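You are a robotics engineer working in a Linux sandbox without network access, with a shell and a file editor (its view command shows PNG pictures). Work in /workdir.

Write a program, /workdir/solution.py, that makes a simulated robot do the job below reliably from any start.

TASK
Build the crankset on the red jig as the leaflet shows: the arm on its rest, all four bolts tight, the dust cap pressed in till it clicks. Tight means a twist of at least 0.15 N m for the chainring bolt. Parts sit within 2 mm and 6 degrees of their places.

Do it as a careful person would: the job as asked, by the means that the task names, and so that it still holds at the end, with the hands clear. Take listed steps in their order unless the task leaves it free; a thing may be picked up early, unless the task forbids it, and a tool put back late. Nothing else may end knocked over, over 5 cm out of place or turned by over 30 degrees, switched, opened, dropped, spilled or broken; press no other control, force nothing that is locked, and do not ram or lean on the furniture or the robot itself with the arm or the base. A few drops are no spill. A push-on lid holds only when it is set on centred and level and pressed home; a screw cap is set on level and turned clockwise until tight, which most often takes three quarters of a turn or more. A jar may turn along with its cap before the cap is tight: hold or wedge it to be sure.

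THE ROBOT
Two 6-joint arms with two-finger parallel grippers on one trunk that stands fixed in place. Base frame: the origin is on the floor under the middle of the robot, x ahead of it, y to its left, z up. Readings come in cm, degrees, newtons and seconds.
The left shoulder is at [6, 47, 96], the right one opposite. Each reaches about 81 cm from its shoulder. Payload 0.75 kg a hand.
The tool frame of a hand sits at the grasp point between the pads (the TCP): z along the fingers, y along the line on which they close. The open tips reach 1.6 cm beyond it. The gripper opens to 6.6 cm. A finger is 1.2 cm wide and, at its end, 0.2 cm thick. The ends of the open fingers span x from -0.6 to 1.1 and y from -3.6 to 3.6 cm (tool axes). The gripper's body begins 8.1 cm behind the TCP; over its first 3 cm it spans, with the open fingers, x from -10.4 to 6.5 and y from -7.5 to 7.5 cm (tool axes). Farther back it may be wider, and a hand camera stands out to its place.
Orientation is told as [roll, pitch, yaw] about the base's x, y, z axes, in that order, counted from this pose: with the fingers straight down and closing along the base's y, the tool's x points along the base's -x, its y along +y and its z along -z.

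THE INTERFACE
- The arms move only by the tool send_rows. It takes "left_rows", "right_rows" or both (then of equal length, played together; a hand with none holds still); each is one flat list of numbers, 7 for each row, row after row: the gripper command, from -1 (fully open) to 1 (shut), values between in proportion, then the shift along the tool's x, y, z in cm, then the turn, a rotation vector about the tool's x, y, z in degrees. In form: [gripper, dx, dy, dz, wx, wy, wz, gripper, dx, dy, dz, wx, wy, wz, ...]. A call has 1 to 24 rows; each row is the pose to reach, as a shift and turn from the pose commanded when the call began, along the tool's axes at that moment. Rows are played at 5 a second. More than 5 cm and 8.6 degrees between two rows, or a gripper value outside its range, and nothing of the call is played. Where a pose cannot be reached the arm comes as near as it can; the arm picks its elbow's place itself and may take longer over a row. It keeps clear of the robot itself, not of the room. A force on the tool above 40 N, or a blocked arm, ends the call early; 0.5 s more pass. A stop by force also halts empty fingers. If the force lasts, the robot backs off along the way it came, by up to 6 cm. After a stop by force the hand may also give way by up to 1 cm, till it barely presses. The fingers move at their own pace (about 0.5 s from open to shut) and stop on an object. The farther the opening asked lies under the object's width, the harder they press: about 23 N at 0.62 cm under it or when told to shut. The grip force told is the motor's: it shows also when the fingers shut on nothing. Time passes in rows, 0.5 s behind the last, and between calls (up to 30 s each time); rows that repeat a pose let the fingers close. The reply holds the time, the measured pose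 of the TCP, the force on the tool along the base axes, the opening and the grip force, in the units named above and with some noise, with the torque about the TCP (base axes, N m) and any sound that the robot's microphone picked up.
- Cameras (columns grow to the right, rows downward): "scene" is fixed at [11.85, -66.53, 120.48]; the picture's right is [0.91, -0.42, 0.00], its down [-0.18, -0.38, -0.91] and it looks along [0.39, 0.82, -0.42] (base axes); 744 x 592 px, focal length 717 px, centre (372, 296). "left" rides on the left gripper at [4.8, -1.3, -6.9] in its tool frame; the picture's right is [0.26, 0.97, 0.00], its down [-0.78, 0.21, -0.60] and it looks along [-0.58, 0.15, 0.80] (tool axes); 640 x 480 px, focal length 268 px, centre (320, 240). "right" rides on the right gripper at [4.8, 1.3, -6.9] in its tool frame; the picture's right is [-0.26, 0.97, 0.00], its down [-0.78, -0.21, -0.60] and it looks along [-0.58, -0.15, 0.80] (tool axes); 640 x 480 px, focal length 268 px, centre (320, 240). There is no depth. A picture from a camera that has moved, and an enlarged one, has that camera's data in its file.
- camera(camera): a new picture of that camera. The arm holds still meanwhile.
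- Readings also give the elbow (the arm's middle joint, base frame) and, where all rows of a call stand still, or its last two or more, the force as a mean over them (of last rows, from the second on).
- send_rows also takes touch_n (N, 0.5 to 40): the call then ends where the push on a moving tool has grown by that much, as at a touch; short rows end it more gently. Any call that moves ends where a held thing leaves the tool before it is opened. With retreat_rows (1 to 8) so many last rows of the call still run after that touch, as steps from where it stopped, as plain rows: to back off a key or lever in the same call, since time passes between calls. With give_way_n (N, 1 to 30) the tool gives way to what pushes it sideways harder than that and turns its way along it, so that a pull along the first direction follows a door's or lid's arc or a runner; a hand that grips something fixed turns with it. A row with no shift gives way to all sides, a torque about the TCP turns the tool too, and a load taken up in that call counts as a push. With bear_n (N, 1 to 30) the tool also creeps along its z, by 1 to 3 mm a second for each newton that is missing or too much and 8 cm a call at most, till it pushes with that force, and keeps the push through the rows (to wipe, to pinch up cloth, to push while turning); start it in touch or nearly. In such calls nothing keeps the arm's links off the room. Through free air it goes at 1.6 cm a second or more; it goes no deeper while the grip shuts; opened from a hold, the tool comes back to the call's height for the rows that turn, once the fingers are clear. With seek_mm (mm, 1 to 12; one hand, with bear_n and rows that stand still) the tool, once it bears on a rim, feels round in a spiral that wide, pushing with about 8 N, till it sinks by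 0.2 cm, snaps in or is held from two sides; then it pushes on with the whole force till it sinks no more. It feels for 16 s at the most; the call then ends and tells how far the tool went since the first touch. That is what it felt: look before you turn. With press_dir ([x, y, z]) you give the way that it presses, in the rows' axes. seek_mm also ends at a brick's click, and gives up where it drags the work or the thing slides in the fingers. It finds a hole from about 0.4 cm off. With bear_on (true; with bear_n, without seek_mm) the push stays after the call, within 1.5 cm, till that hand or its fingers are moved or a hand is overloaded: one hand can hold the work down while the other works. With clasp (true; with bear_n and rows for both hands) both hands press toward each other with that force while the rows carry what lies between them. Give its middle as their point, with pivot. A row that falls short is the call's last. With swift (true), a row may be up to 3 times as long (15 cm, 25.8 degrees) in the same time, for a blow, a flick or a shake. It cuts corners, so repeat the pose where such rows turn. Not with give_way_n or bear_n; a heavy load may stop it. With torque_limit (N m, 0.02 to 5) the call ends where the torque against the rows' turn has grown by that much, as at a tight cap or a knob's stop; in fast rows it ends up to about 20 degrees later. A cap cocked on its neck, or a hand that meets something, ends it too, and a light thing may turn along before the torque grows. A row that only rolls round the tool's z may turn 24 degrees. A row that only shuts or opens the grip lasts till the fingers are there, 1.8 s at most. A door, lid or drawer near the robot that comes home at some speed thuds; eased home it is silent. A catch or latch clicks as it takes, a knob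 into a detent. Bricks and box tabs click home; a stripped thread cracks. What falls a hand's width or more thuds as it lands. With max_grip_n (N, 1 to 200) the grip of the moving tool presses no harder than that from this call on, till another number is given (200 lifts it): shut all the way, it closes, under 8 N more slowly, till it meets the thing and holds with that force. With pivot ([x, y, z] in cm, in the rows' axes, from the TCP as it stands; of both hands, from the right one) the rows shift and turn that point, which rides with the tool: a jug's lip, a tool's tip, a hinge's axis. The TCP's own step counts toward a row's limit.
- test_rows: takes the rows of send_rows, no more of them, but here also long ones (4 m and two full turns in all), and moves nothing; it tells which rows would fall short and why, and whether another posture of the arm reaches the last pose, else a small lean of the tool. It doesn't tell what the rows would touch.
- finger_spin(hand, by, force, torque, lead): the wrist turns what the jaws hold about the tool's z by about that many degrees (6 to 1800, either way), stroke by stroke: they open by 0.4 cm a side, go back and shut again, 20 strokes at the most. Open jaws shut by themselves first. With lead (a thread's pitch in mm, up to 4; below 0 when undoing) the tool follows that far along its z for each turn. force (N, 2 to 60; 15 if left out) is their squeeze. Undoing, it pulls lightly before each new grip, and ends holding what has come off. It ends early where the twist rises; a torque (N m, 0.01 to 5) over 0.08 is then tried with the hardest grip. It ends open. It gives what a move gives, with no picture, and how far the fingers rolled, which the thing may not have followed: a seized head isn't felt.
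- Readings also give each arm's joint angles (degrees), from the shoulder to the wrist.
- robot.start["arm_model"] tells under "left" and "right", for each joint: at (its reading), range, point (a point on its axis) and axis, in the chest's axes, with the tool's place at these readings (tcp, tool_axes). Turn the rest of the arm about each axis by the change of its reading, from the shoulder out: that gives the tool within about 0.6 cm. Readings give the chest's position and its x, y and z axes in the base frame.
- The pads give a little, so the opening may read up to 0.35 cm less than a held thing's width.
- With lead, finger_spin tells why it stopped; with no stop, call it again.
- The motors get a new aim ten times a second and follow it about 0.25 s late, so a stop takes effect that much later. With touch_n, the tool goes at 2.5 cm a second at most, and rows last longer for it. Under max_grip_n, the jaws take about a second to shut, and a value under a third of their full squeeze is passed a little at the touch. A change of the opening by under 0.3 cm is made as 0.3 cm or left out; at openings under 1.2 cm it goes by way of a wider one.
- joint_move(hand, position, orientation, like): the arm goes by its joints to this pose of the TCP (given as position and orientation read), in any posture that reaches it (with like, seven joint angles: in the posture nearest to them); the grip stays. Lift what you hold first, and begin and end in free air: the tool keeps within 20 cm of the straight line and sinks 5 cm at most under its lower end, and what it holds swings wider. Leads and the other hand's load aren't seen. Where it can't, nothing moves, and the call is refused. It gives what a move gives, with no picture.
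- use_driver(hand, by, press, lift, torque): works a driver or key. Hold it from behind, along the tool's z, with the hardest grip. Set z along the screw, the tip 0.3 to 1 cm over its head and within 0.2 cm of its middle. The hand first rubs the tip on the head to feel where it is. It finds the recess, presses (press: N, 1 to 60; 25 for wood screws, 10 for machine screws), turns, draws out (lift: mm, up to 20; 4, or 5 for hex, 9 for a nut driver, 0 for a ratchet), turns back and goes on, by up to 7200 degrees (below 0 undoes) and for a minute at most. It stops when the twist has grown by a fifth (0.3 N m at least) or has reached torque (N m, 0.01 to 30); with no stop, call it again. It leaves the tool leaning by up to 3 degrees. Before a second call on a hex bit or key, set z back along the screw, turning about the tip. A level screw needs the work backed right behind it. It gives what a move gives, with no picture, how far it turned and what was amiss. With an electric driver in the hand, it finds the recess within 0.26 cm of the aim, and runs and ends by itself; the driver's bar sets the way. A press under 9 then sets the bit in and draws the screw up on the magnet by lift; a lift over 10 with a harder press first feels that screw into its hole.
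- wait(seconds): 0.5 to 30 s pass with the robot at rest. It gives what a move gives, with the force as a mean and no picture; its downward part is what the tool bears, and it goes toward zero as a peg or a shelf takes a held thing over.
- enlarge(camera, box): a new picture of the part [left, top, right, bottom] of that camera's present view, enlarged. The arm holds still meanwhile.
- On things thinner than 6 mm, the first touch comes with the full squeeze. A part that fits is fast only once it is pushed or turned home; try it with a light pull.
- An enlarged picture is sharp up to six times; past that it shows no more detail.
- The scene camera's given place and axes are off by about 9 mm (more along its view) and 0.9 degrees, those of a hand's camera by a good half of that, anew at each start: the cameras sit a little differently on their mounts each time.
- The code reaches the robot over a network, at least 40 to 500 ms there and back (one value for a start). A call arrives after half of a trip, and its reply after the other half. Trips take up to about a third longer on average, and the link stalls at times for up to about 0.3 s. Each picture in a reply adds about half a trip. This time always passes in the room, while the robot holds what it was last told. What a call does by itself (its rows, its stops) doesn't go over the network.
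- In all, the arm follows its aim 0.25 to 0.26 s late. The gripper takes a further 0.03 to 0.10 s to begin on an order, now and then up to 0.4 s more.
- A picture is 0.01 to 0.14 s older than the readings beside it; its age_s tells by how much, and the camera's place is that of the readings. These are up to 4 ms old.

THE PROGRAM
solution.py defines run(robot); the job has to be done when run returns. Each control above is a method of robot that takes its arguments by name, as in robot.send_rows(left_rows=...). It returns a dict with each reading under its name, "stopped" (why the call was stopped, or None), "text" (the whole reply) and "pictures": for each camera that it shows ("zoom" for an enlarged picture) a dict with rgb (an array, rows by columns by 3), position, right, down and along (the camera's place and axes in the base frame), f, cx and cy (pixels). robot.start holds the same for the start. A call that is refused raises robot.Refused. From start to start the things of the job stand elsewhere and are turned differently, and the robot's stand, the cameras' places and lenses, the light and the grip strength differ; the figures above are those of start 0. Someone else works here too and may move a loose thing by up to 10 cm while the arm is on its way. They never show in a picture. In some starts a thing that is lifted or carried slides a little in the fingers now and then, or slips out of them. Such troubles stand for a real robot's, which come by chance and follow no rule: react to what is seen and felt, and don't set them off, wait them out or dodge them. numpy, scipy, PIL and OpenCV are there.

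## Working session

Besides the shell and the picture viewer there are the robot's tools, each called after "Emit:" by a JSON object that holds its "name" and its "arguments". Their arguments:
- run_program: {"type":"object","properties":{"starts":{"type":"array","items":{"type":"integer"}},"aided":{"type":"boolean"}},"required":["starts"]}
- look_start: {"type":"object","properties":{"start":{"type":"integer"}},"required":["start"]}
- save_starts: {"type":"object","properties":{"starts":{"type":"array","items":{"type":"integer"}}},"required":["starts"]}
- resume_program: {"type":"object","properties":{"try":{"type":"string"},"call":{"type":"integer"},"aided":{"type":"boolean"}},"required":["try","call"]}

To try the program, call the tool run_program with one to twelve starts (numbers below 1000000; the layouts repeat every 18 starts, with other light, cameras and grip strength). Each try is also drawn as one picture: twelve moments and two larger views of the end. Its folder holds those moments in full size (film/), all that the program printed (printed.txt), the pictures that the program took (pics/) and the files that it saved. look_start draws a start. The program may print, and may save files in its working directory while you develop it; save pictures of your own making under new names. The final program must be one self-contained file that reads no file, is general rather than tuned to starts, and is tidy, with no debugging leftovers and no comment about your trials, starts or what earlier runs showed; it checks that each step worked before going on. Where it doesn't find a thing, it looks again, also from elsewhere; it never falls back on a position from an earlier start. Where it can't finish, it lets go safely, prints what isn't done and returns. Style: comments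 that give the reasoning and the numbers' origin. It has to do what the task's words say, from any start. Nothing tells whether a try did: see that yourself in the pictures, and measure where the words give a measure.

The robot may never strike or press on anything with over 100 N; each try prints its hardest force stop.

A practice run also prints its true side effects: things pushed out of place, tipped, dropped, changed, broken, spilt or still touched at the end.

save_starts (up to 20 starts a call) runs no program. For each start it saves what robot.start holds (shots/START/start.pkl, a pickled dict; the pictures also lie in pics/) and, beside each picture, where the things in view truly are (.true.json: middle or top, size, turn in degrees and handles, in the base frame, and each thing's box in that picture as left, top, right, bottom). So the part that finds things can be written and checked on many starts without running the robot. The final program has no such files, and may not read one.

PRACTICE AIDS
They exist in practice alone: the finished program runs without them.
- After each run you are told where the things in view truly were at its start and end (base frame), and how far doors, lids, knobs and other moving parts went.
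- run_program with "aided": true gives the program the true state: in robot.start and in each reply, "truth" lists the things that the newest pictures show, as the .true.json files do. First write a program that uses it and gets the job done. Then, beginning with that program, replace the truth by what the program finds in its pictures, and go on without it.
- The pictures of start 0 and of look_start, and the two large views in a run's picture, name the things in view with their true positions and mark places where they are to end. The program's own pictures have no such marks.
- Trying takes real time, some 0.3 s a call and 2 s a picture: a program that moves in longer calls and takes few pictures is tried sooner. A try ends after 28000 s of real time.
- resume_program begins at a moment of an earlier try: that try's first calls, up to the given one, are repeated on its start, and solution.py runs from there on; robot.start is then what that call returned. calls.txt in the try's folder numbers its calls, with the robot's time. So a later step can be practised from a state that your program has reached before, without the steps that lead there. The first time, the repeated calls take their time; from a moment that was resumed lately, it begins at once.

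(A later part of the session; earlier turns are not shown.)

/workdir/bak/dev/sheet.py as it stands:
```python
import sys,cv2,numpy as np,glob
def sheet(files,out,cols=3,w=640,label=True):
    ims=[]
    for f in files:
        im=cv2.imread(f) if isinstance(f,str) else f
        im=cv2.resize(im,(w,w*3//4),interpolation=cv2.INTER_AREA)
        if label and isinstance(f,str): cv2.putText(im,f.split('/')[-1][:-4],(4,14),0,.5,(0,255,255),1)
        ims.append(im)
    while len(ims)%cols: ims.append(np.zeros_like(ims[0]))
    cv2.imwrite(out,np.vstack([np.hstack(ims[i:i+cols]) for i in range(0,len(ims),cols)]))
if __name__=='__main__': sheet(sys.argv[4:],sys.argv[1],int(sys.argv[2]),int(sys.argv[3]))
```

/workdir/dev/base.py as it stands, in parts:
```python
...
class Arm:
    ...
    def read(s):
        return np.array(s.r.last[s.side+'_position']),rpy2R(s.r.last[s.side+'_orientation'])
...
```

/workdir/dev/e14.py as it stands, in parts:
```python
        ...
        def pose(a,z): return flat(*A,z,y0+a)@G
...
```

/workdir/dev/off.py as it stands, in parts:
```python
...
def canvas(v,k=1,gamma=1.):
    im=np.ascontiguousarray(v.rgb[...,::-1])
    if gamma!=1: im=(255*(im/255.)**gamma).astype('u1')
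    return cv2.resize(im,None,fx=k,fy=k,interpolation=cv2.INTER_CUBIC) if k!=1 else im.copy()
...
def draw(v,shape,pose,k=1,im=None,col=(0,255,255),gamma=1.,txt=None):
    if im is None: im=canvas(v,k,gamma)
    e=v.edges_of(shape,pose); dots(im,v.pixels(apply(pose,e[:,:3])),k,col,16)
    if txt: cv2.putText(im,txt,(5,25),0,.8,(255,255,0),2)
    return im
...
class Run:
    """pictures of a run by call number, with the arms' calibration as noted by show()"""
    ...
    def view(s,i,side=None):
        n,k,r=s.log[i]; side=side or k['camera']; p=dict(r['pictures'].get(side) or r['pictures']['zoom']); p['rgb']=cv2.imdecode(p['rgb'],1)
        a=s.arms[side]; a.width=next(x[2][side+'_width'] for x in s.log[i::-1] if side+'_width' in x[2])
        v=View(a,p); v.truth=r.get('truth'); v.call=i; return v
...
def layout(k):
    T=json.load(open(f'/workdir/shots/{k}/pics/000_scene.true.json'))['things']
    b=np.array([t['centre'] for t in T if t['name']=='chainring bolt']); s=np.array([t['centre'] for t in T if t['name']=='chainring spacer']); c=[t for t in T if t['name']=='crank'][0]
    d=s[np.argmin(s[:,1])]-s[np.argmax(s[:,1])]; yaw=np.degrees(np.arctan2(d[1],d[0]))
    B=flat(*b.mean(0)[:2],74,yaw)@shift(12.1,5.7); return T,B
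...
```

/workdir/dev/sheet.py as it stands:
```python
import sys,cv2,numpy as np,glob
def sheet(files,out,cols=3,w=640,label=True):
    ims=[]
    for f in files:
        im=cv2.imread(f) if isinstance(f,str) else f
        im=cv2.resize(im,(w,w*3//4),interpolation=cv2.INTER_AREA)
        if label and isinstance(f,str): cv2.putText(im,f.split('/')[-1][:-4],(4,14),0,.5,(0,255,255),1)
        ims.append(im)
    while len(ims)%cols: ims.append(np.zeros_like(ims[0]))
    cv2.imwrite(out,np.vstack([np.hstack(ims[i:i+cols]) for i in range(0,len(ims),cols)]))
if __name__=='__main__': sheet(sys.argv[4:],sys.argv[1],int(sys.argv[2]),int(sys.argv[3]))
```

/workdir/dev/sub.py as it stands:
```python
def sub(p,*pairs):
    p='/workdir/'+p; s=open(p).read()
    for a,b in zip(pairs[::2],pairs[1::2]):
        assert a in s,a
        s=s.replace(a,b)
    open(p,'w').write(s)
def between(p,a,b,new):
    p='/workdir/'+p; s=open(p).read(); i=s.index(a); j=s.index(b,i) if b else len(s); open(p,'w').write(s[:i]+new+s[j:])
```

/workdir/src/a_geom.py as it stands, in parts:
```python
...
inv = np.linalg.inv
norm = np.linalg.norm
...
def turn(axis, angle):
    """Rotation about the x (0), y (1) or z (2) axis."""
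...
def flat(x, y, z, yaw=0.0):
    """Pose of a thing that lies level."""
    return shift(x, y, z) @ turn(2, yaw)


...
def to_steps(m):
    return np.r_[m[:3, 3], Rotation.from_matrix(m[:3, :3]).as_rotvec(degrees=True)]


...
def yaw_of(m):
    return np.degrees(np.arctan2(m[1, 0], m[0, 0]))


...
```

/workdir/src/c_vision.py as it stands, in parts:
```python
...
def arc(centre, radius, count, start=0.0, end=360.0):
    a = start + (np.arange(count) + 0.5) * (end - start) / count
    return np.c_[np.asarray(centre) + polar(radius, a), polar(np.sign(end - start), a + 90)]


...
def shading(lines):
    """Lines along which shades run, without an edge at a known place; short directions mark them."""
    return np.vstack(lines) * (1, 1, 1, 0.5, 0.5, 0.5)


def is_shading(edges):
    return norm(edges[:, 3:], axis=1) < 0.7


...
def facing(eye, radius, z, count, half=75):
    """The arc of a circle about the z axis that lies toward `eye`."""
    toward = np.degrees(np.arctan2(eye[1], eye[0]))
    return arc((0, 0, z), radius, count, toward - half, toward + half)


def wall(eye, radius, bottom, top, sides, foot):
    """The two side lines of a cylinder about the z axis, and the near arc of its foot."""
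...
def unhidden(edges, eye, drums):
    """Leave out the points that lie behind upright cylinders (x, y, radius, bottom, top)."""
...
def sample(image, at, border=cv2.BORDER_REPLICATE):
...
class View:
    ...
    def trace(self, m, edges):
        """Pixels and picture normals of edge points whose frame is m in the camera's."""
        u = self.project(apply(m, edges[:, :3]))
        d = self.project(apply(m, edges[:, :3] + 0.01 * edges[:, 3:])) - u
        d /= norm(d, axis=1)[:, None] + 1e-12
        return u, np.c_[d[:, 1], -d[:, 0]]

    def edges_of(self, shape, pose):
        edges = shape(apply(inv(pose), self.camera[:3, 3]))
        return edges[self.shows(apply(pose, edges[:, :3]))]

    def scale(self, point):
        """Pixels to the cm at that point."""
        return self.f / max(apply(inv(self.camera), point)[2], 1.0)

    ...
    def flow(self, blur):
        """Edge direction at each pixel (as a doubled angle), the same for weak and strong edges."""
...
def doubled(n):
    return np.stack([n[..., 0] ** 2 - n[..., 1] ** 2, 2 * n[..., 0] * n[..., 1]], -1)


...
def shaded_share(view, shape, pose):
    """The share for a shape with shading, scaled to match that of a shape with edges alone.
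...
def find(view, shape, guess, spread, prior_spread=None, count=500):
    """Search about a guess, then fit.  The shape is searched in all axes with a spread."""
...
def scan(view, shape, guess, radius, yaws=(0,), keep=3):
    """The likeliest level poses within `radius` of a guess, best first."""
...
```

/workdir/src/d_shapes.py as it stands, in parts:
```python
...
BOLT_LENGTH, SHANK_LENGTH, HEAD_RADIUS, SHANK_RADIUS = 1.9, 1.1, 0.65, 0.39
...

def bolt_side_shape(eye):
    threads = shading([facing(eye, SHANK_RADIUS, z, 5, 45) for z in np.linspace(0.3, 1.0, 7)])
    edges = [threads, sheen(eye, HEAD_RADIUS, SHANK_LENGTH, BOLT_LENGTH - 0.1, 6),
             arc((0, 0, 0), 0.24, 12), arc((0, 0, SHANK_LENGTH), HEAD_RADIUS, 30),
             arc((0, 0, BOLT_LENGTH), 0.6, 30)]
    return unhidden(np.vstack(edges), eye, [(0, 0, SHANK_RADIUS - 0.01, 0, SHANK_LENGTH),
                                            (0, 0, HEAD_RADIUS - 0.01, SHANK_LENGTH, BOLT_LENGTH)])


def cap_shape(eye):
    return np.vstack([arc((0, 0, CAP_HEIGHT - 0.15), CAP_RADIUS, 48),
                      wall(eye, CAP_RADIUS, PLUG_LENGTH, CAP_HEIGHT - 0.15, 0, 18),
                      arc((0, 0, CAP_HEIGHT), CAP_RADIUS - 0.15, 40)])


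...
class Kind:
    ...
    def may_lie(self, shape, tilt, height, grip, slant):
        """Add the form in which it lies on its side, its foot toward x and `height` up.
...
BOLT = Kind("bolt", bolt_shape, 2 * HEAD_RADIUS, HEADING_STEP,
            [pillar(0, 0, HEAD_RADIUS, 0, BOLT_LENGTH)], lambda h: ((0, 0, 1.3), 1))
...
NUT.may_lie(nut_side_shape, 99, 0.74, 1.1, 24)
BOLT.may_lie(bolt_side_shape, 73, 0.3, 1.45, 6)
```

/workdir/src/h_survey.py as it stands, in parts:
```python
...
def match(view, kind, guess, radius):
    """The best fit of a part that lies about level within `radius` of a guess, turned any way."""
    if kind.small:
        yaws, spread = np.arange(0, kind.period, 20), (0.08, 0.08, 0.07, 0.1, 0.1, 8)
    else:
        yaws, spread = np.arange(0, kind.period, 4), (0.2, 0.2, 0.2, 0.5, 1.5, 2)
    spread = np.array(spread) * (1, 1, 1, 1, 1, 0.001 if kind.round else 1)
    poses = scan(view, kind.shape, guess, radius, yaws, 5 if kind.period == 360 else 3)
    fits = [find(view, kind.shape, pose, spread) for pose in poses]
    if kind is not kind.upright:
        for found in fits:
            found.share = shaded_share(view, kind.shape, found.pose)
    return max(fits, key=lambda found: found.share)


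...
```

View /tmp/a.png

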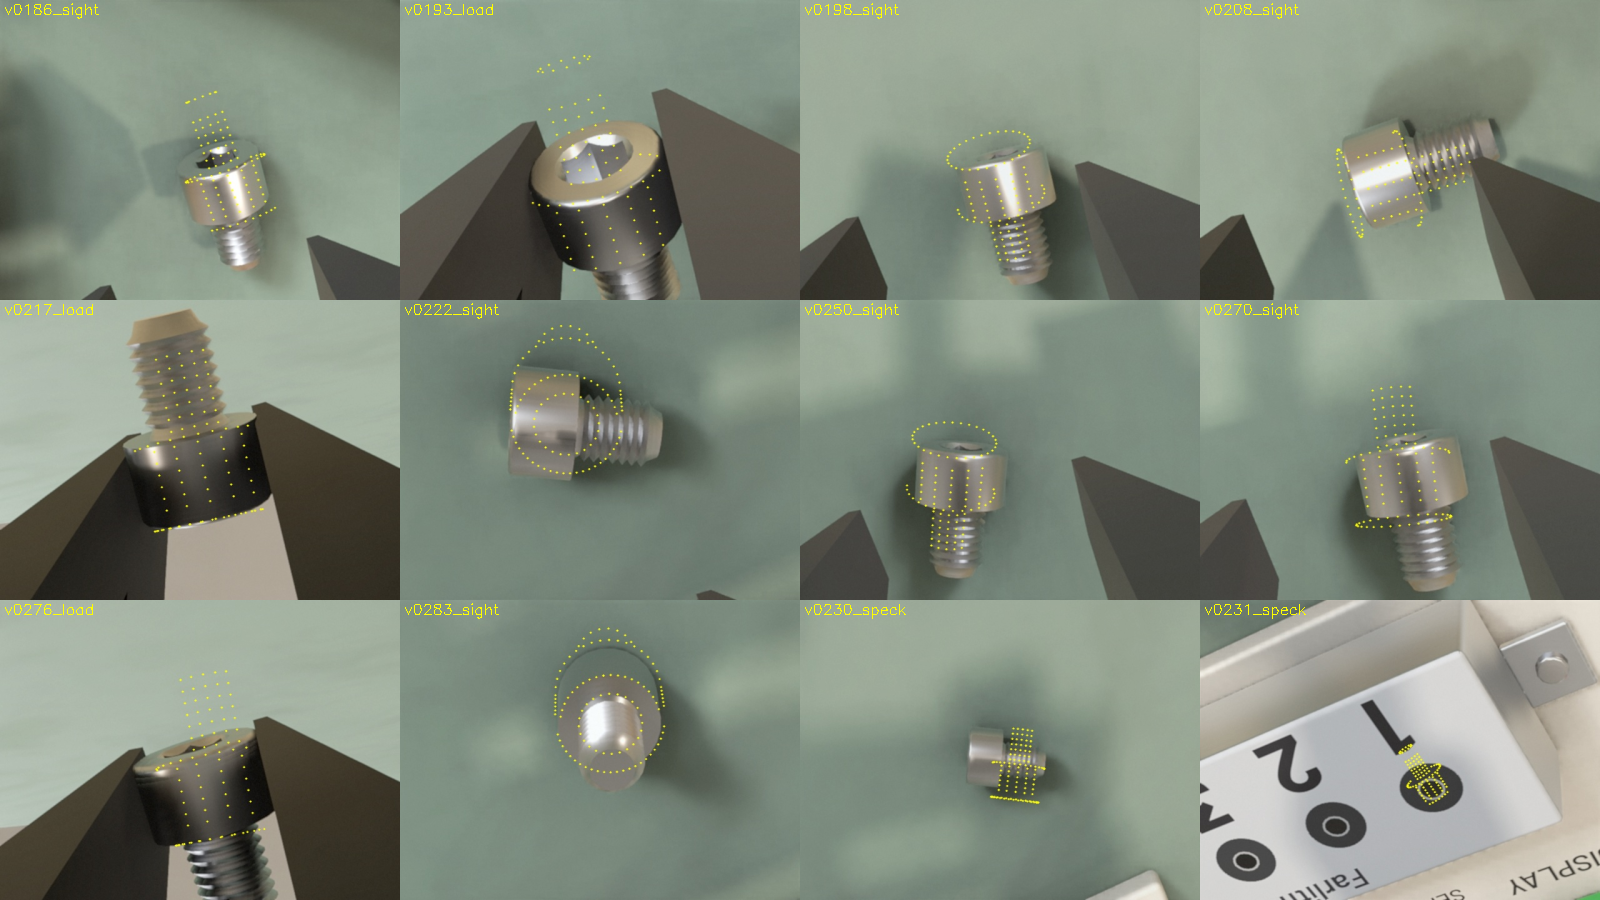

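```bash
cd /workdir; cat src/c_vision.py; ls runs/028_start2 runs/028_start10 | grep -E "^v0(1[6-9]|2)" | tr '\n' ' '
```

```text
# ---------------------------------------------------------------------------------------------
# Seeing.  The metal parts mirror their surroundings, so they are found by their edges: a shape
# is a list of edge points with their directions, which is matched and then fitted to a picture.
# ---------------------------------------------------------------------------------------------


def arc(centre, radius, count, start=0.0, end=360.0):
    a = start + (np.arange(count) + 0.5) * (end - start) / count
    return np.c_[np.asarray(centre) + polar(radius, a), polar(np.sign(end - start), a + 90)]


def segment(a, b, count, margin=0.1):
    a, b = np.asarray(a, float), np.asarray(b, float)
    t = np.linspace(margin, 1 - margin, count)[:, None] if count != 1 else np.array([[0.5]])
    return np.c_[a + t * (b - a), np.tile((b - a) / norm(b - a), (count, 1))]


def shading(lines):
    """Lines along which shades run, without an edge at a known place; short directions mark them."""
    return np.vstack(lines) * (1, 1, 1, 0.5, 0.5, 0.5)


def is_shading(edges):
    return norm(edges[:, 3:], axis=1) < 0.7


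def moved(m, edges):
    return np.c_[apply(m, edges[:, :3]), edges[:, 3:] @ m[:3, :3].T]


def prism(corners, bottom, top, eye, count, margin=0.1):
    """Top edges of an upright prism (corners counter-clockwise), and the foot where it shows."""
    edges = []
    for a, b in zip(corners, np.roll(corners, -1, 0)):
        edges.append(segment((*a[:2], top), (*b[:2], top), count, margin))
        if (eye[0] - a[0]) * (b[1] - a[1]) - (eye[1] - a[1]) * (b[0] - a[0]) > 0:
            edges.append(segment((*a[:2], bottom), (*b[:2], bottom), count, margin))
    return np.vstack(edges)


def plate(outline, bottom, top, eye):
    """Silhouette of a flat plate (material left of its outline): the foot where a wall shows."""
    shows = ((eye - outline[:, :3]) * np.cross(outline[:, 3:], UP)).sum(1) > 0
    edges = outline.copy()
    edges[:, 2] = np.where(shows, bottom, top)
    return edges


def facing(eye, radius, z, count, half=75):
    """The arc of a circle about the z axis that lies toward `eye`."""
    toward = np.degrees(np.arctan2(eye[1], eye[0]))
    return arc((0, 0, z), radius, count, toward - half, toward + half)


def wall(eye, radius, bottom, top, sides, foot):
    """The two side lines of a cylinder about the z axis, and the near arc of its foot."""
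    far = np.hypot(eye[0], eye[1])
    if far < 1.3 * radius:
        return np.zeros((0, 6))
    toward, half = np.degrees(np.arctan2(eye[1], eye[0])), np.degrees(np.arccos(radius / far))
    return np.vstack([segment(polar(radius, a, bottom), polar(radius, a, top), sides, 0.15)
                      for a in (toward - half, toward + half)]
                     + [facing(eye, radius, bottom, foot, half)])


def unhidden(edges, eye, drums):
    """Leave out the points that lie behind upright cylinders (x, y, radius, bottom, top)."""
    p, keep = edges[:, :3], np.ones(len(edges), bool)
    d = eye - p
    a = (d[:, :2] ** 2).sum(1) + 1e-9
    dz = np.where(np.abs(d[:, 2]) < 1e-9, 1e-9, d[:, 2])
    for x, y, radius, bottom, top in drums:
        o = p[:, :2] - (x, y)
        b = (o * d[:, :2]).sum(1)
        room = b * b - a * ((o * o).sum(1) - (radius - 0.01) ** 2)
        root = np.sqrt(np.maximum(room, 0))
        t0, t1 = (bottom + 0.01 - p[:, 2]) / dz, (top - 0.01 - p[:, 2]) / dz
        enter = np.maximum.reduce([(-b - root) / a, np.minimum(t0, t1), 0 * a])
        keep &= (room <= 0) | (enter >= np.minimum((-b + root) / a, np.maximum(t0, t1)))
    return edges[keep]


def behind(points, eye, body, margin=0.0):
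    """Which points a convex body hides.  A body: outward normals, and a point on each face."""
    normals, anchors = (np.array(part, float) for part in body)
    room = (normals * anchors).sum(1) + margin - points @ normals.T
    rate = (eye - points) @ normals.T
    t = room / np.where(np.abs(rate) < 1e-9, 1e-9, rate)
    return np.where(rate < 0, t, 0).max(-1).clip(0) < np.where(rate >= 0, t, 1).min(-1)


def finger_bodies(width):
    return [([(0, 0, 1), (0, -s, -0.097), (0, s, 0.45), (1, 0, 0.215), (-1, 0, 0.352)],
             [(0, 0, 1.6), (0, s * width / 2, 1.6), (0, s * (width / 2 + 0.25), 1.6),
              (0.8, 0, 1.6), (-0.15, 0, 1.6)]) for s in (1, -1)]


def sample(image, at, border=cv2.BORDER_REPLICATE):
    at = at.astype(np.float32)
    if at.ndim == 2:
        return sample(image, at[:, None], border)[:, 0] if len(at) else image[:0, 0]
    return np.concatenate([cv2.remap(image, at[i:i + 30000, :, 0], at[i:i + 30000, :, 1],
                                     cv2.INTER_LINEAR, borderMode=border)
                           for i in range(0, len(at), 30000)])


class View:
    """A hand camera's picture, with the arm's joint angles when it was taken."""

    def __init__(self, arm, picture):
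        self.arm, self.width = arm, arm.width
        self.rgb = np.asarray(picture["rgb"])
        self.f = picture["f"]
        self.centre = np.array([picture["cx"], picture["cy"]]) - 0.5
        self.size = np.array(self.rgb.shape[1::-1])
        self.q = backward(arm.shoulder, camera_pose(picture) @ inv(nominal_mount(arm.side)))
        # The square root evens out edges in light and in shade.
        self.image = cv2.GaussianBlur(np.sqrt(self.rgb.astype(np.float32) / 255), (0, 0), 0.8)
        self.flows = {}

    @property
    def tool(self):
        return self.arm.true_pose(self.q)

    @property
    def camera(self):
        return self.tool @ self.arm.mount

    def project(self, in_camera):
        return self.centre + self.f * in_camera[..., :2] / np.maximum(in_camera[..., 2:], 0.3)

    def pixels(self, points):
        p = np.asarray(points, float)
        return self.project(apply(inv(self.camera), p.reshape(-1, 3))).reshape(p.shape[:-1] + (2,))

    def on_level(self, pixels, z):
        """Where the rays through these pixels meet the level z."""
        c, p = self.camera, (np.asarray(pixels, float) - self.centre) / self.f
        rays = np.concatenate([p, np.ones(p.shape[:-1] + (1,))], -1) @ c[:3, :3].T
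        return c[:3, 3] + rays * ((z - c[2, 3]) / np.minimum(rays[..., 2:], -1e-3))

    def shows(self, points, margin=0.04):
        """Which of these points lie in the picture and not behind a finger."""
        u = self.pixels(points)
        seen = np.all((u > 3) & (u < self.size - 4), -1)
        for body in finger_bodies(self.width):
            seen &= ~behind(apply(inv(self.tool), points), self.arm.mount[:3, 3], body, margin)
        return seen

    def trace(self, m, edges):
        """Pixels and picture normals of edge points whose frame is m in the camera's."""
        u = self.project(apply(m, edges[:, :3]))
        d = self.project(apply(m, edges[:, :3] + 0.01 * edges[:, 3:])) - u
        d /= norm(d, axis=1)[:, None] + 1e-12
        return u, np.c_[d[:, 1], -d[:, 0]]

    def edges_of(self, shape, pose):
        edges = shape(apply(inv(pose), self.camera[:3, 3]))
        return edges[self.shows(apply(pose, edges[:, :3]))]

    def scale(self, point):
        """Pixels to the cm at that point."""
        return self.f / max(apply(inv(self.camera), point)[2], 1.0)

    def tolerance(self, pose):
        """Within how many pixels an edge of a thing at this pose counts as found."""
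        return max(0.8, 0.012 * self.scale(pose[:3, 3]))

    def flow(self, blur):
        """Edge direction at each pixel (as a doubled angle), the same for weak and strong edges."""
        if blur not in self.flows:
            if 0 not in self.flows:
                gx, gy = (cv2.Sobel(self.image, -1, *k, scale=1 / 8) for k in ((1, 0), (0, 1)))
                xx, xy, yy = (gx * gx).sum(2), (gx * gy).sum(2), (gy * gy).sum(2)
                grain = 6 * np.median((xx + yy)[::4, ::4]) + 4e-5
                self.flows[0] = np.dstack([xx - yy, 2 * xy]) / (xx + yy + grain)[..., None]
            if blur:
                self.flows[blur] = cv2.GaussianBlur(self.flows[0], (0, 0), blur)
        return self.flows[blur]

    def nearest_edges(self, u, n, reach, image=None):
        """The strongest step within `reach` pixels along each normal; near ones count more."""
        s = np.arange(-np.ceil(reach) - 1.5, np.ceil(reach) + 1.51, 0.5)
        v = sample(self.image if image is None else image, u[:, None] + n[:, None] * s[:, None])
        g = (v[:, 4:] - v[:, :-4]) / 2
        g = norm(g, axis=2) if g.ndim == 3 else np.maximum(g, 0)
        s, rows = s[2:-2], np.arange(len(u))
        peaks = (g[:, 1:-1] >= g[:, :-2]) & (g[:, 1:-1] >= g[:, 2:])
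        k = np.argmax(peaks * np.sqrt(g[:, 1:-1]) * np.exp(-0.5 * (s[1:-1] / reach) ** 2), 1) + 1
        a, b, c = g[rows, k - 1], g[rows, k], g[rows, k + 1]
        off = s[k] + 0.5 * np.clip(0.5 * (a - c) / np.minimum(a - 2 * b + c, -1e-9), -1, 1)
        found = u + n * off[:, None]
        along = (sample(self.flow(0), found) * doubled(n)).sum(1)
        return found, peaks[rows, k - 1] & (along > 0.35)


def doubled(n):
    return np.stack([n[..., 0] ** 2 - n[..., 1] ** 2, 2 * n[..., 0] * n[..., 1]], -1)


def likeness(view, edges, poses, blur):
    """For each of many poses, how well the picture's edges run along the shape's (-1 to 1)."""
    m = (inv(view.camera) @ poses).astype(np.float32)
    e = edges.astype(np.float32)
    p = e[:, :3] @ m[:, :3, :3].transpose(0, 2, 1) + m[:, None, :3, 3]
    t = e[:, 3:] @ m[:, :3, :3].transpose(0, 2, 1)
    d = t[..., :2] * p[..., 2:] - p[..., :2] * t[..., 2:]
    d /= np.sqrt(d[..., :1] ** 2 + d[..., 1:] ** 2) + 1e-9
    seen = sample(view.flow(blur), view.project(p), cv2.BORDER_CONSTANT)
    return -(seen * doubled(d)).sum((1, 2)) / max(len(edges), 1)


def climb(score, spread, count=500, rounds=6):
    """Cross-entropy search: draw around the best guesses so far.  score(guesses, 0..1)."""
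    rng, spread = np.random.default_rng(0), np.asarray(spread, float)
    guesses = rng.normal(size=(3 * count, len(spread))) * spread
    guesses[0] = 0
    for i in range(rounds):
        best = guesses[np.argsort(-score(guesses, i / rounds))[:30]]
        scatter = 0.4 * np.cov(best.T) + np.diag(spread ** 2) * 1e-4 + 1e-12 * np.eye(len(spread))
        noise = rng.normal(size=(count, len(spread))) @ np.linalg.cholesky(scatter).T
        guesses = np.vstack([best, best[rng.integers(30, size=count)] + noise])
    return guesses[np.argmax(score(guesses, 0.999))]


class Fit:
    """A shape's pose, the share of its edge points that were found, and those points."""

    def __init__(self, pose, share, seen, sights):
        self.pose, self.share, self.seen, self.sights = pose, share, seen, sights


def fit(views, shape, pose, spread, reaches=(4, 3, 2, 2), prior=None, image=None):
    """Draw a shape onto the nearest edges.  spread: how far it may leave `prior`, in its axes."""
    prior, weight = pose if prior is None else prior, 1 / np.asarray(spread, float) ** 2
    for reach in reaches:
        sights, total = [], 0
        for view in views:
            edges = view.edges_of(shape, pose)
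            edges = edges[~is_shading(edges)]
            total += len(edges)
            if len(edges):
                u, n = view.trace(inv(view.camera) @ pose, edges)
                found, ok = view.nearest_edges(u, n, reach, image)
                sights.append((view, edges[ok, :3], found[ok], n[ok]))
        for _ in range(4):
            h, g, near = np.diag(weight), weight * to_steps(inv(prior) @ pose), 0
            for view, points, found, n in sights:
                m = inv(view.camera) @ pose
                p = apply(m, points)
                miss = ((view.project(p) - found) * n).sum(1)
                pull = (view.f / p[:, 2:]
                        * np.c_[n, -(n * p[:, :2]).sum(1) / p[:, 2]]) @ m[:3, :3]
                j = np.c_[pull, np.radians(np.cross(points, pull))]
                # Neighbouring points err alike, so all of them count as some 30 free ones.
                sigma = max(0.5, reach / 4)
                w = min(1, 30 / max(len(miss), 1)) / (sigma ** 2 + miss ** 2)
                h, g = h + j.T @ (w[:, None] * j), g + j.T @ (w * miss)
                near += (np.abs(miss) < view.tolerance(pose)).sum()
            pose = pose @ from_steps(-np.linalg.solve(h, g))
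    return Fit(pose, near / max(total, 1), total, sights)


def shaded_share(view, shape, pose):
    """The share for a shape with shading, scaled to match that of a shape with edges alone.

    A table's rim has shades as well, but all of one direction; so those across must show too.
    """
    edges = view.edges_of(shape, pose)
    if len(edges) < 8:
        return 0.0
    u, n = view.trace(inv(view.camera) @ pose, edges)
    found, ok = view.nearest_edges(u, n, 2)
    hit = np.where(is_shading(edges), (sample(view.flow(2), u) * doubled(n)).sum(1) > 0.4,
                   ok & (norm(found - u, axis=1) < view.tolerance(pose)))
    across = doubled(n) @ doubled(n)[hit].sum(0) < 0
    return 1.4 * np.sqrt(hit.mean() * hit[across].sum() / max(across.sum(), 10))


def find(view, shape, guess, spread, prior_spread=None, count=500):
    """Search about a guess, then fit.  The shape is searched in all axes with a spread."""
    spread = np.asarray(spread, float)
    edges = view.edges_of(shape, guess)
    if len(edges) < 8:
        return Fit(guess, 0.0, len(edges), [])
    edges = edges[::max(1, len(edges) // 110)]
    coarse = 4 if view.scale(guess[:3, 3]) * spread[:2].max() > 12 else 2

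    def score(steps, stage):
        blur = (coarse, 2, 1)[int(3 * stage)]
        return (likeness(view, edges, guess @ from_steps(steps), blur)
                - 0.002 * ((steps / spread) ** 2).sum(1))

    pose = guess @ from_steps(climb(score, spread, count))
    return fit([view], shape, pose, spread if prior_spread is None else prior_spread,
               (3, 2, 2), guess)


def scan(view, shape, guess, radius, yaws=(0,), keep=3):
    """The likeliest level poses within `radius` of a guess, best first."""
    step = 2.5 / view.scale(guess[:3, 3])
    line = np.arange(-radius, radius + step, step)
    grid = np.stack(np.meshgrid(line, line), -1).reshape(-1, 2)
    moves = from_steps(np.c_[grid, np.zeros((len(grid), 4))])
    scores = []
    for yaw in yaws:
        pose = guess @ turn(2, yaw)
        edges = shape(apply(inv(pose), view.camera[:3, 3]))
        scores.append(likeness(view, edges[::max(1, len(edges) // 60)], moves @ pose, 2))
    scores, poses = np.array(scores), []
    for _ in range(keep):
        k, i = np.unravel_index(np.argmax(scores), scores.shape)
        poses.append(moves[i] @ guess @ turn(2, yaws[k]))
        alike = np.abs(wrap(np.array(yaws) - yaws[k])) < 45
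        scores[np.ix_(alike, norm(grid - grid[i], axis=1) < max(0.3, 3 * step))] = -1
    return poses


v0165_sight.jpg v0168_sight.jpg v0173_load.jpg v0179_sight.jpg v0185_load.jpg v0187_load.jpg v0193_sight.jpg v0202_sight.jpg v0211_speck.jpg v0213_sight.jpg v0221_load.jpg v0227_sight.jpg v0233_load.jpg v0238_sight.jpg v0244_load.jpg v0250_sight.jpg v0254_load.jpg v0256_load.jpg v0164_load.jpg v0164_mark.jpg v0169_sight.jpg v0172_sight.jpg v0177_load.jpg v0183_sight.jpg v0187_load.jpg v0189_load.jpg v0194_sight.jpg v0202_sight.jpg v0210_speck.jpg v0211_speck.jpg v0213_sight.jpg v0218_load.jpg v0223_sight.jpg v0227_load.jpg v0229_load.jpg 
```

```bash
cd /workdir; cat > dev/lb.py <<'E'
exec(open('/workdir/dev/off.py').read())
RUNS={}
def getR(n):
    if n not in RUNS: RUNS[n]=Run(n)
    return RUNS[n]
LB=[('028_start7',c) for c in (175,184,186,198,206,208,222,230,244,248,250,258,268,270)]+[('028_start2',c) for c in (202,211,213,227)]+[('028_start10',c) for c in (202,211,213)]
def lbview(n,c):
    R=getR(n); v=R.view(c); return R,v
E
python3 - <<'E'
exec(open('dev/lb.py').read())
ims=[]
for n,c in LB:
    R,v=lbview(n,c); s=[x for x in R.shows if x[2]==c]
    t=[x['centre'] for x in v.truth if x['name']=='chainring bolt' and x['centre'][2]<75.2]
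    print(n,c,t,[np.round(x[7][0][:3,3],1) for x in s], v.rgb.shape, round(v.scale(np.array(t[0]))) if t else '')
    im=canvas(v); cv2.putText(im,f'{n[4:]} {c}',(5,25),0,.8,(0,255,255),2); ims.append(im)
ims=[cv2.resize(i,(320,240),interpolation=cv2.INTER_AREA) for i in ims]; ims+=[0*ims[0]]*(-len(ims)%6)
cv2.imwrite('/tmp/a.png',np.vstack([np.hstack(ims[i:i+6]) for i in range(0,len(ims),6)]))
E
```

```text
028_start7 175 [[35.4, -1.3, 74.6]] [array([33.6, -1. , 73.9])] (480, 640, 3) 133
028_start7 184 [[35.4, -1.3, 74.6]] [array([33.4, -1.9, 74. ])] (480, 640, 3) 64
028_start7 186 [[35.4, -1.3, 74.6]] [array([33.3, -1.6, 74.1])] (480, 640, 3) 93
028_start7 198 [[49.9, -56.9, 74.6]] [array([ 48.9, -57.1,  74. ])] (480, 640, 3) 107
028_start7 206 [[49.9, -56.9, 74.6]] [array([ 48.8, -56.7,  74. ])] (480, 640, 3) 62
028_start7 208 [[49.9, -56.9, 74.6]] [array([ 48.9, -57.1,  74. ])] (480, 640, 3) 121
028_start7 222 [[49.6, -56.3, 74.6]] [array([ 48.1, -56.3,  74. ])] (480, 640, 3) 119
028_start7 230 [[49.6, -56.3, 74.6]] [array([ 49. , -56.2,  74. ])] (480, 640, 3) 63
028_start7 244 [[49.6, -56.3, 74.6]] [array([ 48.8, -56.6,  74. ])] (480, 640, 3) 83
028_start7 248 [[49.6, -56.3, 74.6]] [array([ 48. , -56.9,  74. ])] (480, 640, 3) 52
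028_start7 250 [[49.6, -56.3, 74.6]] [array([ 48.8, -56.7,  74. ])] (480, 640, 3) 105
028_start7 258 [[49.6, -56.3, 74.6]] [array([ 48.3, -57. ,  74. ])] (480, 640, 3) 62
028_start7 268 [[49.6, -56.3, 74.6]] [array([ 48.5, -57.2,  74. ])] (480, 640, 3) 80
028_start7 270 [[49.6, -56.3, 74.6]] [array([ 48.4, -57.2,  74. ])] (480, 640, 3) 122
028_start2 202 [[48.9, 9.2, 74.6]] [array([48.6,  9.7, 74. ])] (480, 640, 3) 115
028_start2 211 [[48.9, 9.2, 74.6]] [array([48.8,  9.3, 74. ])] (480, 640, 3) 64
028_start2 213 [[48.9, 9.2, 74.6]] [array([48.8,  9.4, 74.1])] (480, 640, 3) 112
028_start2 227 [] [array([46.7, 28.5, 76.7])] (480, 640, 3) 
028_start10 202 [[39.3, -13.7, 74.6]] [array([ 40. , -13.5,  74. ])] (480, 640, 3) 134
028_start10 211 [[39.3, -13.7, 74.6]] [array([ 39.7, -13.7,  74. ])] (480, 640, 3) 71
028_start10 213 [[39.3, -13.7, 74.6]] [array([ 39.7, -13.8,  74.1])] (480, 640, 3) 136
```

View /tmp/a.png

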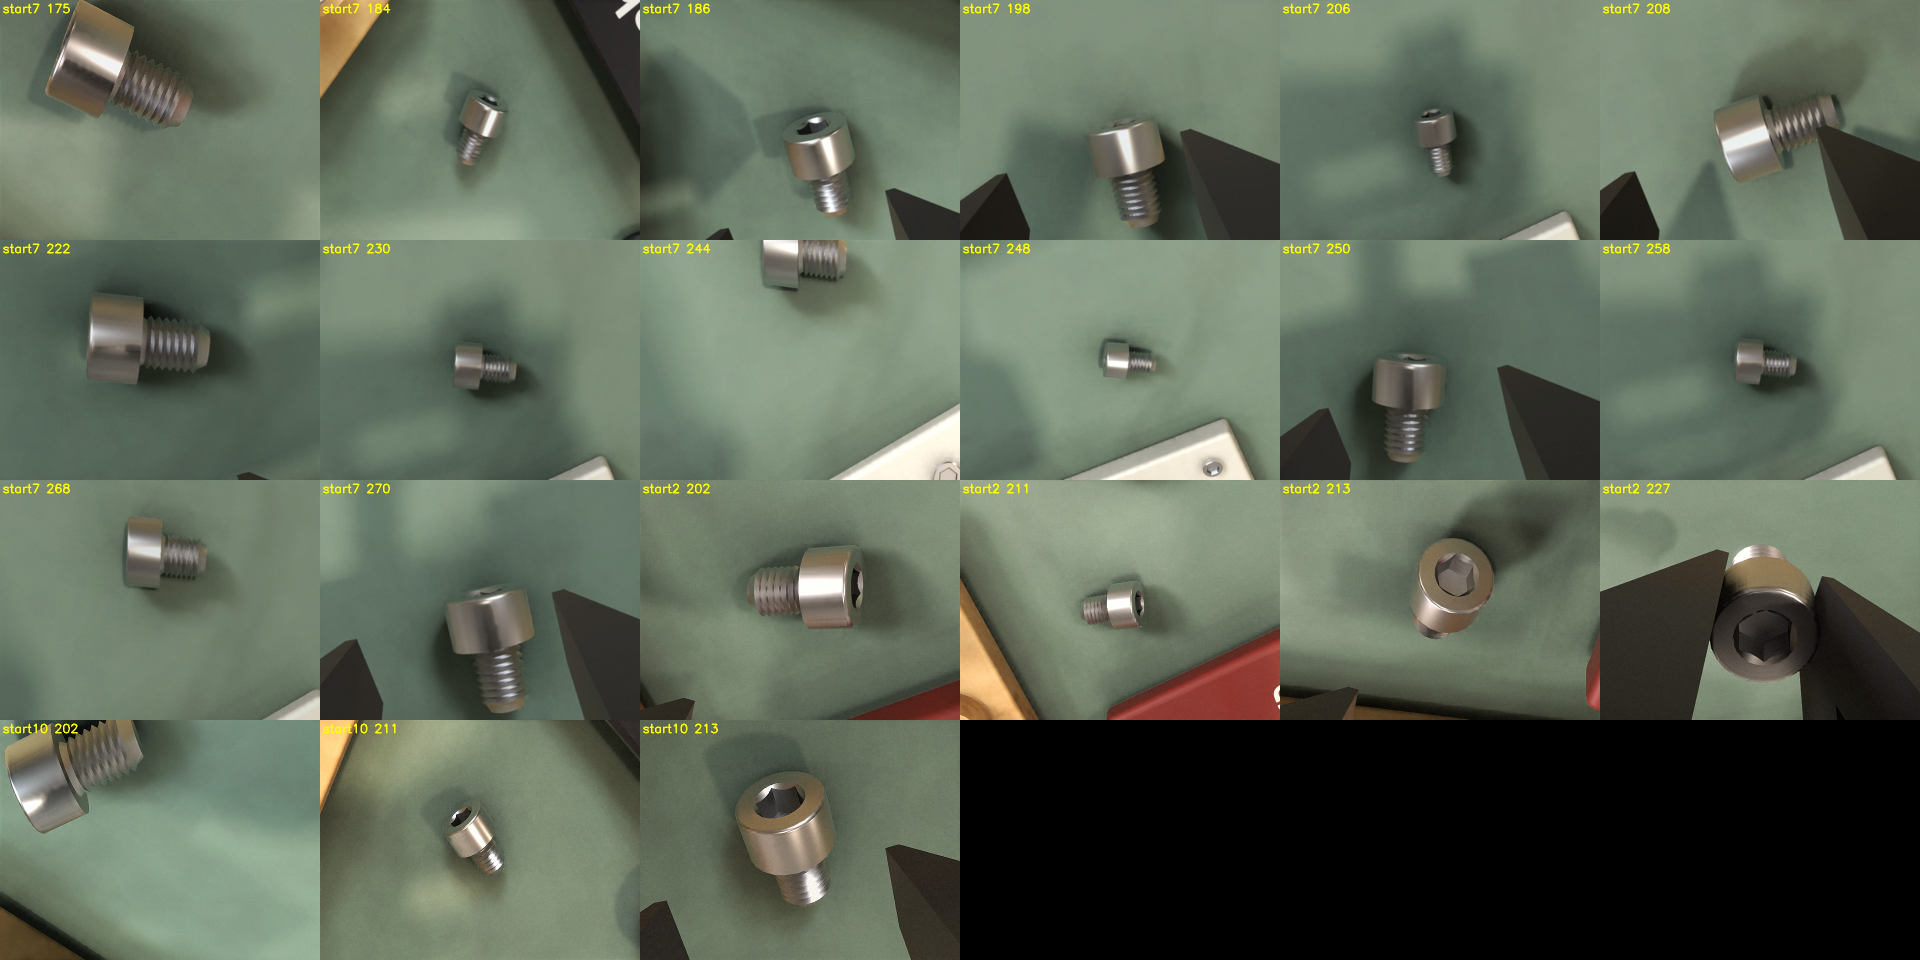

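```bash
cd /workdir; cp -r src bak/src_028; python3 - <<'E'
exec(open('dev/sub.py').read())
between('src/d_shapes.py','def bolt_side_shape(eye):','def cap_shape(eye):','''def bolt_side_shape(eye):
    threads = shading([facing(eye, SHANK_RADIUS, z, 4, 40) for z in np.linspace(0.3, 1.0, 8)])
    edges = [threads, wall(eye, HEAD_RADIUS, SHANK_LENGTH, BOLT_LENGTH - 0.05, 9, 0),
             arc((0, 0, 0), 0.27, 16), arc((0, 0, SHANK_LENGTH + 0.01), HEAD_RADIUS - 0.01, 30),
             arc((0, 0, BOLT_LENGTH - 0.01), 0.61, 30), arc((0, 0, BOLT_LENGTH), 0.373, 14)]
    return unhidden(np.vstack(edges), eye, [(0, 0, 0.27, 0, 0.2), (0, 0, SHANK_RADIUS - 0.01, 0.15, SHANK_LENGTH),
                                            (0, 0, 0.61, SHANK_LENGTH, BOLT_LENGTH - 0.01)])


''')
sub('src/d_shapes.py','BOLT.may_lie(bolt_side_shape, 73, 0.3, 1.45, 6)','BOLT.may_lie(bolt_side_shape, 82, 0.44, 1.45, 6)  # flat on its head (90) or down on its tip (73)')
sub('src/h_survey.py','(0.08, 0.08, 0.07, 0.1, 0.1, 8)','(0.08, 0.08, 0.07, 0.1, 7 if kind in BOLT.forms[1:] else 0.1, 8)')
E
cat >> dev/lb.py <<'E'
def guess_of(n,c):
    R=getR(n); return flat(*[x for x in R.shows if x[2]==c][0][7][0][:2,3],74)
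def grid(ims,cols=6,w=320):
    ims=[cv2.resize(i,(w,w*3//4),interpolation=cv2.INTER_AREA) for i in ims]; ims+=[0*ims[0]]*(-len(ims)%cols)
    cv2.imwrite('/tmp/a.png',np.vstack([np.hstack(ims[i:i+cols]) for i in range(0,len(ims),cols)]))
LB=[x for x in LB if x not in (('028_start2',227),('028_start7',244),('028_start10',202))]
E
python3 - <<'E'
exec(open('dev/lb.py').read())
ims=[]; F=BOLT.forms[1]
for n,c in LB:
    R,v=lbview(n,c); t=time.time(); f=match(v,F,guess_of(n,c),1.2); u=match(v,BOLT,guess_of(n,c),1.2)
    print(n,c,round(f.share,2),f.seen,round(f.pose[2,3]-74,2),round(to_steps(turn(2,-yaw_of(f.pose))@f.pose)[4],1),'upright',round(u.share,2),round(time.time()-t,1))
    ims.append(draw(v,F.shape,f.pose,txt=f'{c} {f.share:.2f}'))
grid(ims)
E
```

```text
028_start7 175 1.12 87 0.09 -6.0 upright 0.34 2.5
028_start7 184 0.61 83 0.01 1.4 upright 0.27 0.7
028_start7 186 0.82 74 0.04 -6.3 upright 0.26 1.3
028_start7 198 0.82 90 0.17 -5.7 upright 0.28 1.3
028_start7 206 0.57 74 -0.01 -7.7 upright 0.21 0.7
028_start7 208 0.96 74 0.16 -6.3 upright 0.33 1.4
028_start7 222 0.98 90 0.21 -6.0 upright 0.28 2.0
028_start7 230 0.77 89 -0.01 -7.3 upright 0.21 0.7
028_start7 248 0.88 90 0.03 -1.5 upright 0.19 0.7
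028_start7 250 0.83 90 0.21 -6.3 upright 0.27 1.3
028_start7 258 0.72 89 -0.07 -9.1 upright 0.33 0.7
028_start7 268 0.96 90 0.1 -4.4 upright 0.28 0.8
028_start7 270 0.88 90 -0.05 -14.4 upright 0.28 1.6
028_start2 202 0.58 89 -0.07 -2.6 upright 0.29 1.7
028_start2 211 0.72 90 0.03 6.3 upright 0.33 0.7
028_start2 213 0.66 80 0.01 7.8 upright 0.2 1.7
028_start10 211 0.53 90 -0.01 -12.9 upright 0.21 0.8
028_start10 213 0.52 86 0.08 6.6 upright 0.24 2.1
```

View /tmp/a.png

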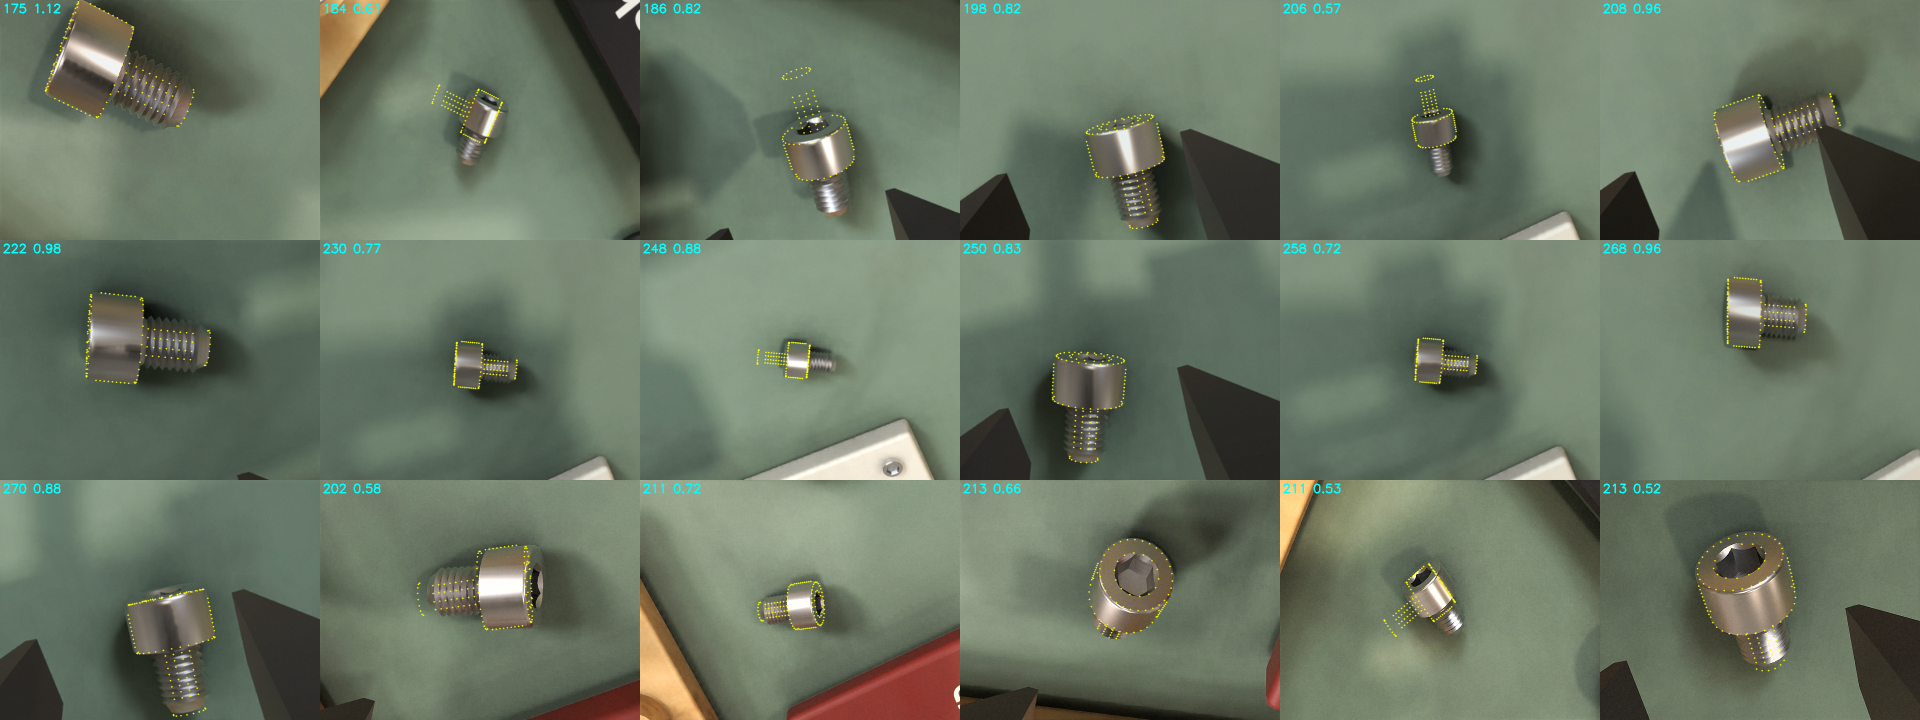

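```bash
cd /workdir; python3 - <<'E'
exec(open('dev/lb.py').read())
F=BOLT.forms[1]
def busy(view,shape,pose):
    e=view.edges_of(shape,pose); e=e[is_shading(e)]
    if not len(e): return 0,0
    u,n=view.trace(inv(view.camera)@pose,e)
    return norm(sample(view.flow(0),u),axis=1).mean(), (sample(view.flow(2),u)*doubled(n)).sum(1).mean()
for n,c in LB:
    R,v=lbview(n,c); g=guess_of(n,c)
    P=scan(v,F.shape,g,1.2,np.arange(0,360,20),8)
    fits=[find(v,F.shape,p,np.array((0.08,0.08,0.07,0.1,7,8))) for p in P]
    print(c,' | '.join('%d %.2f %.2f %.2f'%(yaw_of(f.pose),shaded_share(v,F.shape,f.pose),*busy(v,F.shape,f.pose)) for f in fits))
E
```

```text
175 18 1.12 0.68 0.37 | -160 1.04 0.13 0.06 | 114 0.58 0.39 0.29 | 108 0.35 0.53 0.42 | 17 1.12 0.59 0.37 | -66 0.31 0.14 0.01 | 20 0.56 0.66 0.29 | 14 0.86 0.66 0.36
184 17 0.54 0.74 0.13 | -71 0.61 0.43 0.28 | 98 0.40 0.53 0.28 | -59 0.43 0.48 0.18 | -72 0.54 0.39 0.23 | -160 0.65 0.43 0.20 | 110 0.56 0.43 0.37 | 99 0.26 0.52 0.30
186 -158 0.82 0.46 0.20 | 19 0.79 0.72 -0.03 | 108 0.42 0.42 0.37 | 109 0.17 0.55 0.50 | 108 0.49 0.38 0.33 | 102 0.49 0.36 0.23 | -62 0.29 0.16 0.07 | -78 0.38 0.21 0.09
198 -15 0.82 0.65 0.43 | 70 0.37 0.41 0.27 | 79 0.17 0.44 0.38 | 161 0.47 0.10 0.03 | 163 0.63 0.15 0.07 | 79 0.51 0.43 0.21 | -93 0.28 0.41 0.13 | 77 0.29 0.23 0.03
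206 -14 0.55 0.85 0.16 | 82 0.42 0.51 0.36 | 165 0.57 0.35 0.21 | -114 0.22 0.32 0.13 | -122 0.20 0.22 0.11 | 73 0.57 0.62 0.50 | -112 0.37 0.20 0.09 | 97 0.31 0.33 0.26
208 -15 0.96 0.74 0.38 | -17 0.49 0.64 0.30 | -16 0.53 0.48 0.18 | 74 0.58 0.32 0.16 | 161 0.23 0.11 0.04 | 164 0.72 0.13 0.00 | 77 0.48 0.33 0.23 | 172 0.34 0.30 0.16
222 57 0.95 0.72 0.31 | 56 0.98 0.72 0.33 | -120 0.83 0.10 0.00 | -103 0.29 0.64 0.41 | -26 0.32 0.20 0.10 | 138 0.30 0.44 0.33 | 147 0.39 0.29 0.08 | -106 0.53 0.25 0.13
230 58 0.77 0.83 -0.00 | 143 0.43 0.52 0.29 | -121 0.71 0.13 0.06 | 152 0.43 0.57 0.41 | -36 0.30 0.46 0.27 | 138 0.26 0.42 0.33 | 147 0.00 0.50 0.31 | 58 0.58 0.79 0.06
248 -118 0.88 0.31 0.24 | -39 0.38 0.27 0.12 | 137 0.36 0.52 0.30 | 149 0.35 0.61 0.51 | 136 0.20 0.57 0.45 | 146 0.00 0.66 0.48 | 57 0.77 0.69 -0.13 | 159 0.34 0.55 0.51
250 57 0.83 0.64 0.21 | -31 0.71 0.47 0.26 | -120 0.37 0.20 0.06 | 158 0.00 0.39 0.32 | 143 0.52 0.50 0.27 | -13 0.33 0.31 0.23 | -22 0.50 0.41 0.28 | 146 0.35 0.37 0.11
258 58 0.72 0.81 0.03 | -121 0.64 0.21 0.09 | 144 0.39 0.50 0.24 | 134 0.39 0.52 0.43 | -39 0.38 0.48 0.27 | -19 0.26 0.56 0.17 | 152 0.38 0.57 0.43 | 139 0.00 0.49 0.33
268 57 0.77 0.66 0.20 | 149 0.61 0.35 0.30 | -30 0.34 0.30 0.14 | 58 0.96 0.67 0.19 | 149 0.62 0.35 0.30 | -33 0.21 0.50 0.44 | -33 0.37 0.34 0.18 | 148 0.39 0.57 0.51
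270 57 0.81 0.70 0.30 | -120 0.77 0.14 0.05 | -28 0.61 0.34 0.21 | -33 0.57 0.42 0.31 | 58 0.88 0.65 0.30 | 139 0.69 0.24 0.13 | 123 0.42 0.44 0.04 | 150 0.00 0.36 0.28
202 -104 0.58 0.57 0.28 | -19 0.44 0.22 0.10 | 76 0.50 0.32 0.16 | 160 0.40 0.43 0.29 | -117 0.26 0.18 -0.05 | -106 0.45 0.42 0.10 | 160 0.45 0.37 0.29 | 70 0.39 0.11 0.01
211 -104 0.72 0.74 0.26 | 156 0.58 0.29 0.13 | 162 0.00 0.48 0.44 | -20 0.44 0.29 0.16 | 153 0.48 0.35 0.23 | -22 0.28 0.26 0.12 | 72 0.28 0.31 0.11 | 155 0.17 0.53 0.44
213 -102 0.66 0.61 0.22 | -90 0.43 0.43 0.22 | 1 0.41 0.21 0.07 | 3 0.46 0.25 0.09 | -92 0.41 0.43 0.07 | 89 0.40 0.36 0.07 | -158 0.27 0.12 0.02 | -103 0.75 0.63 0.23
211 -19 0.43 0.27 0.15 | 160 0.45 0.45 0.33 | 158 0.45 0.38 0.18 | -21 0.53 0.37 0.23 | 158 0.00 0.59 0.52 | -25 0.40 0.34 0.22 | 137 0.25 0.62 0.43 | 158 0.47 0.45 0.17
213 65 0.52 0.41 -0.04 | 158 0.38 0.12 0.01 | -22 0.40 0.26 0.08 | -21 0.42 0.17 0.01 | 158 0.16 0.24 0.13 | 159 0.41 0.21 0.05 | 145 0.37 0.23 0.02 | 161 0.28 0.20 0.06
```

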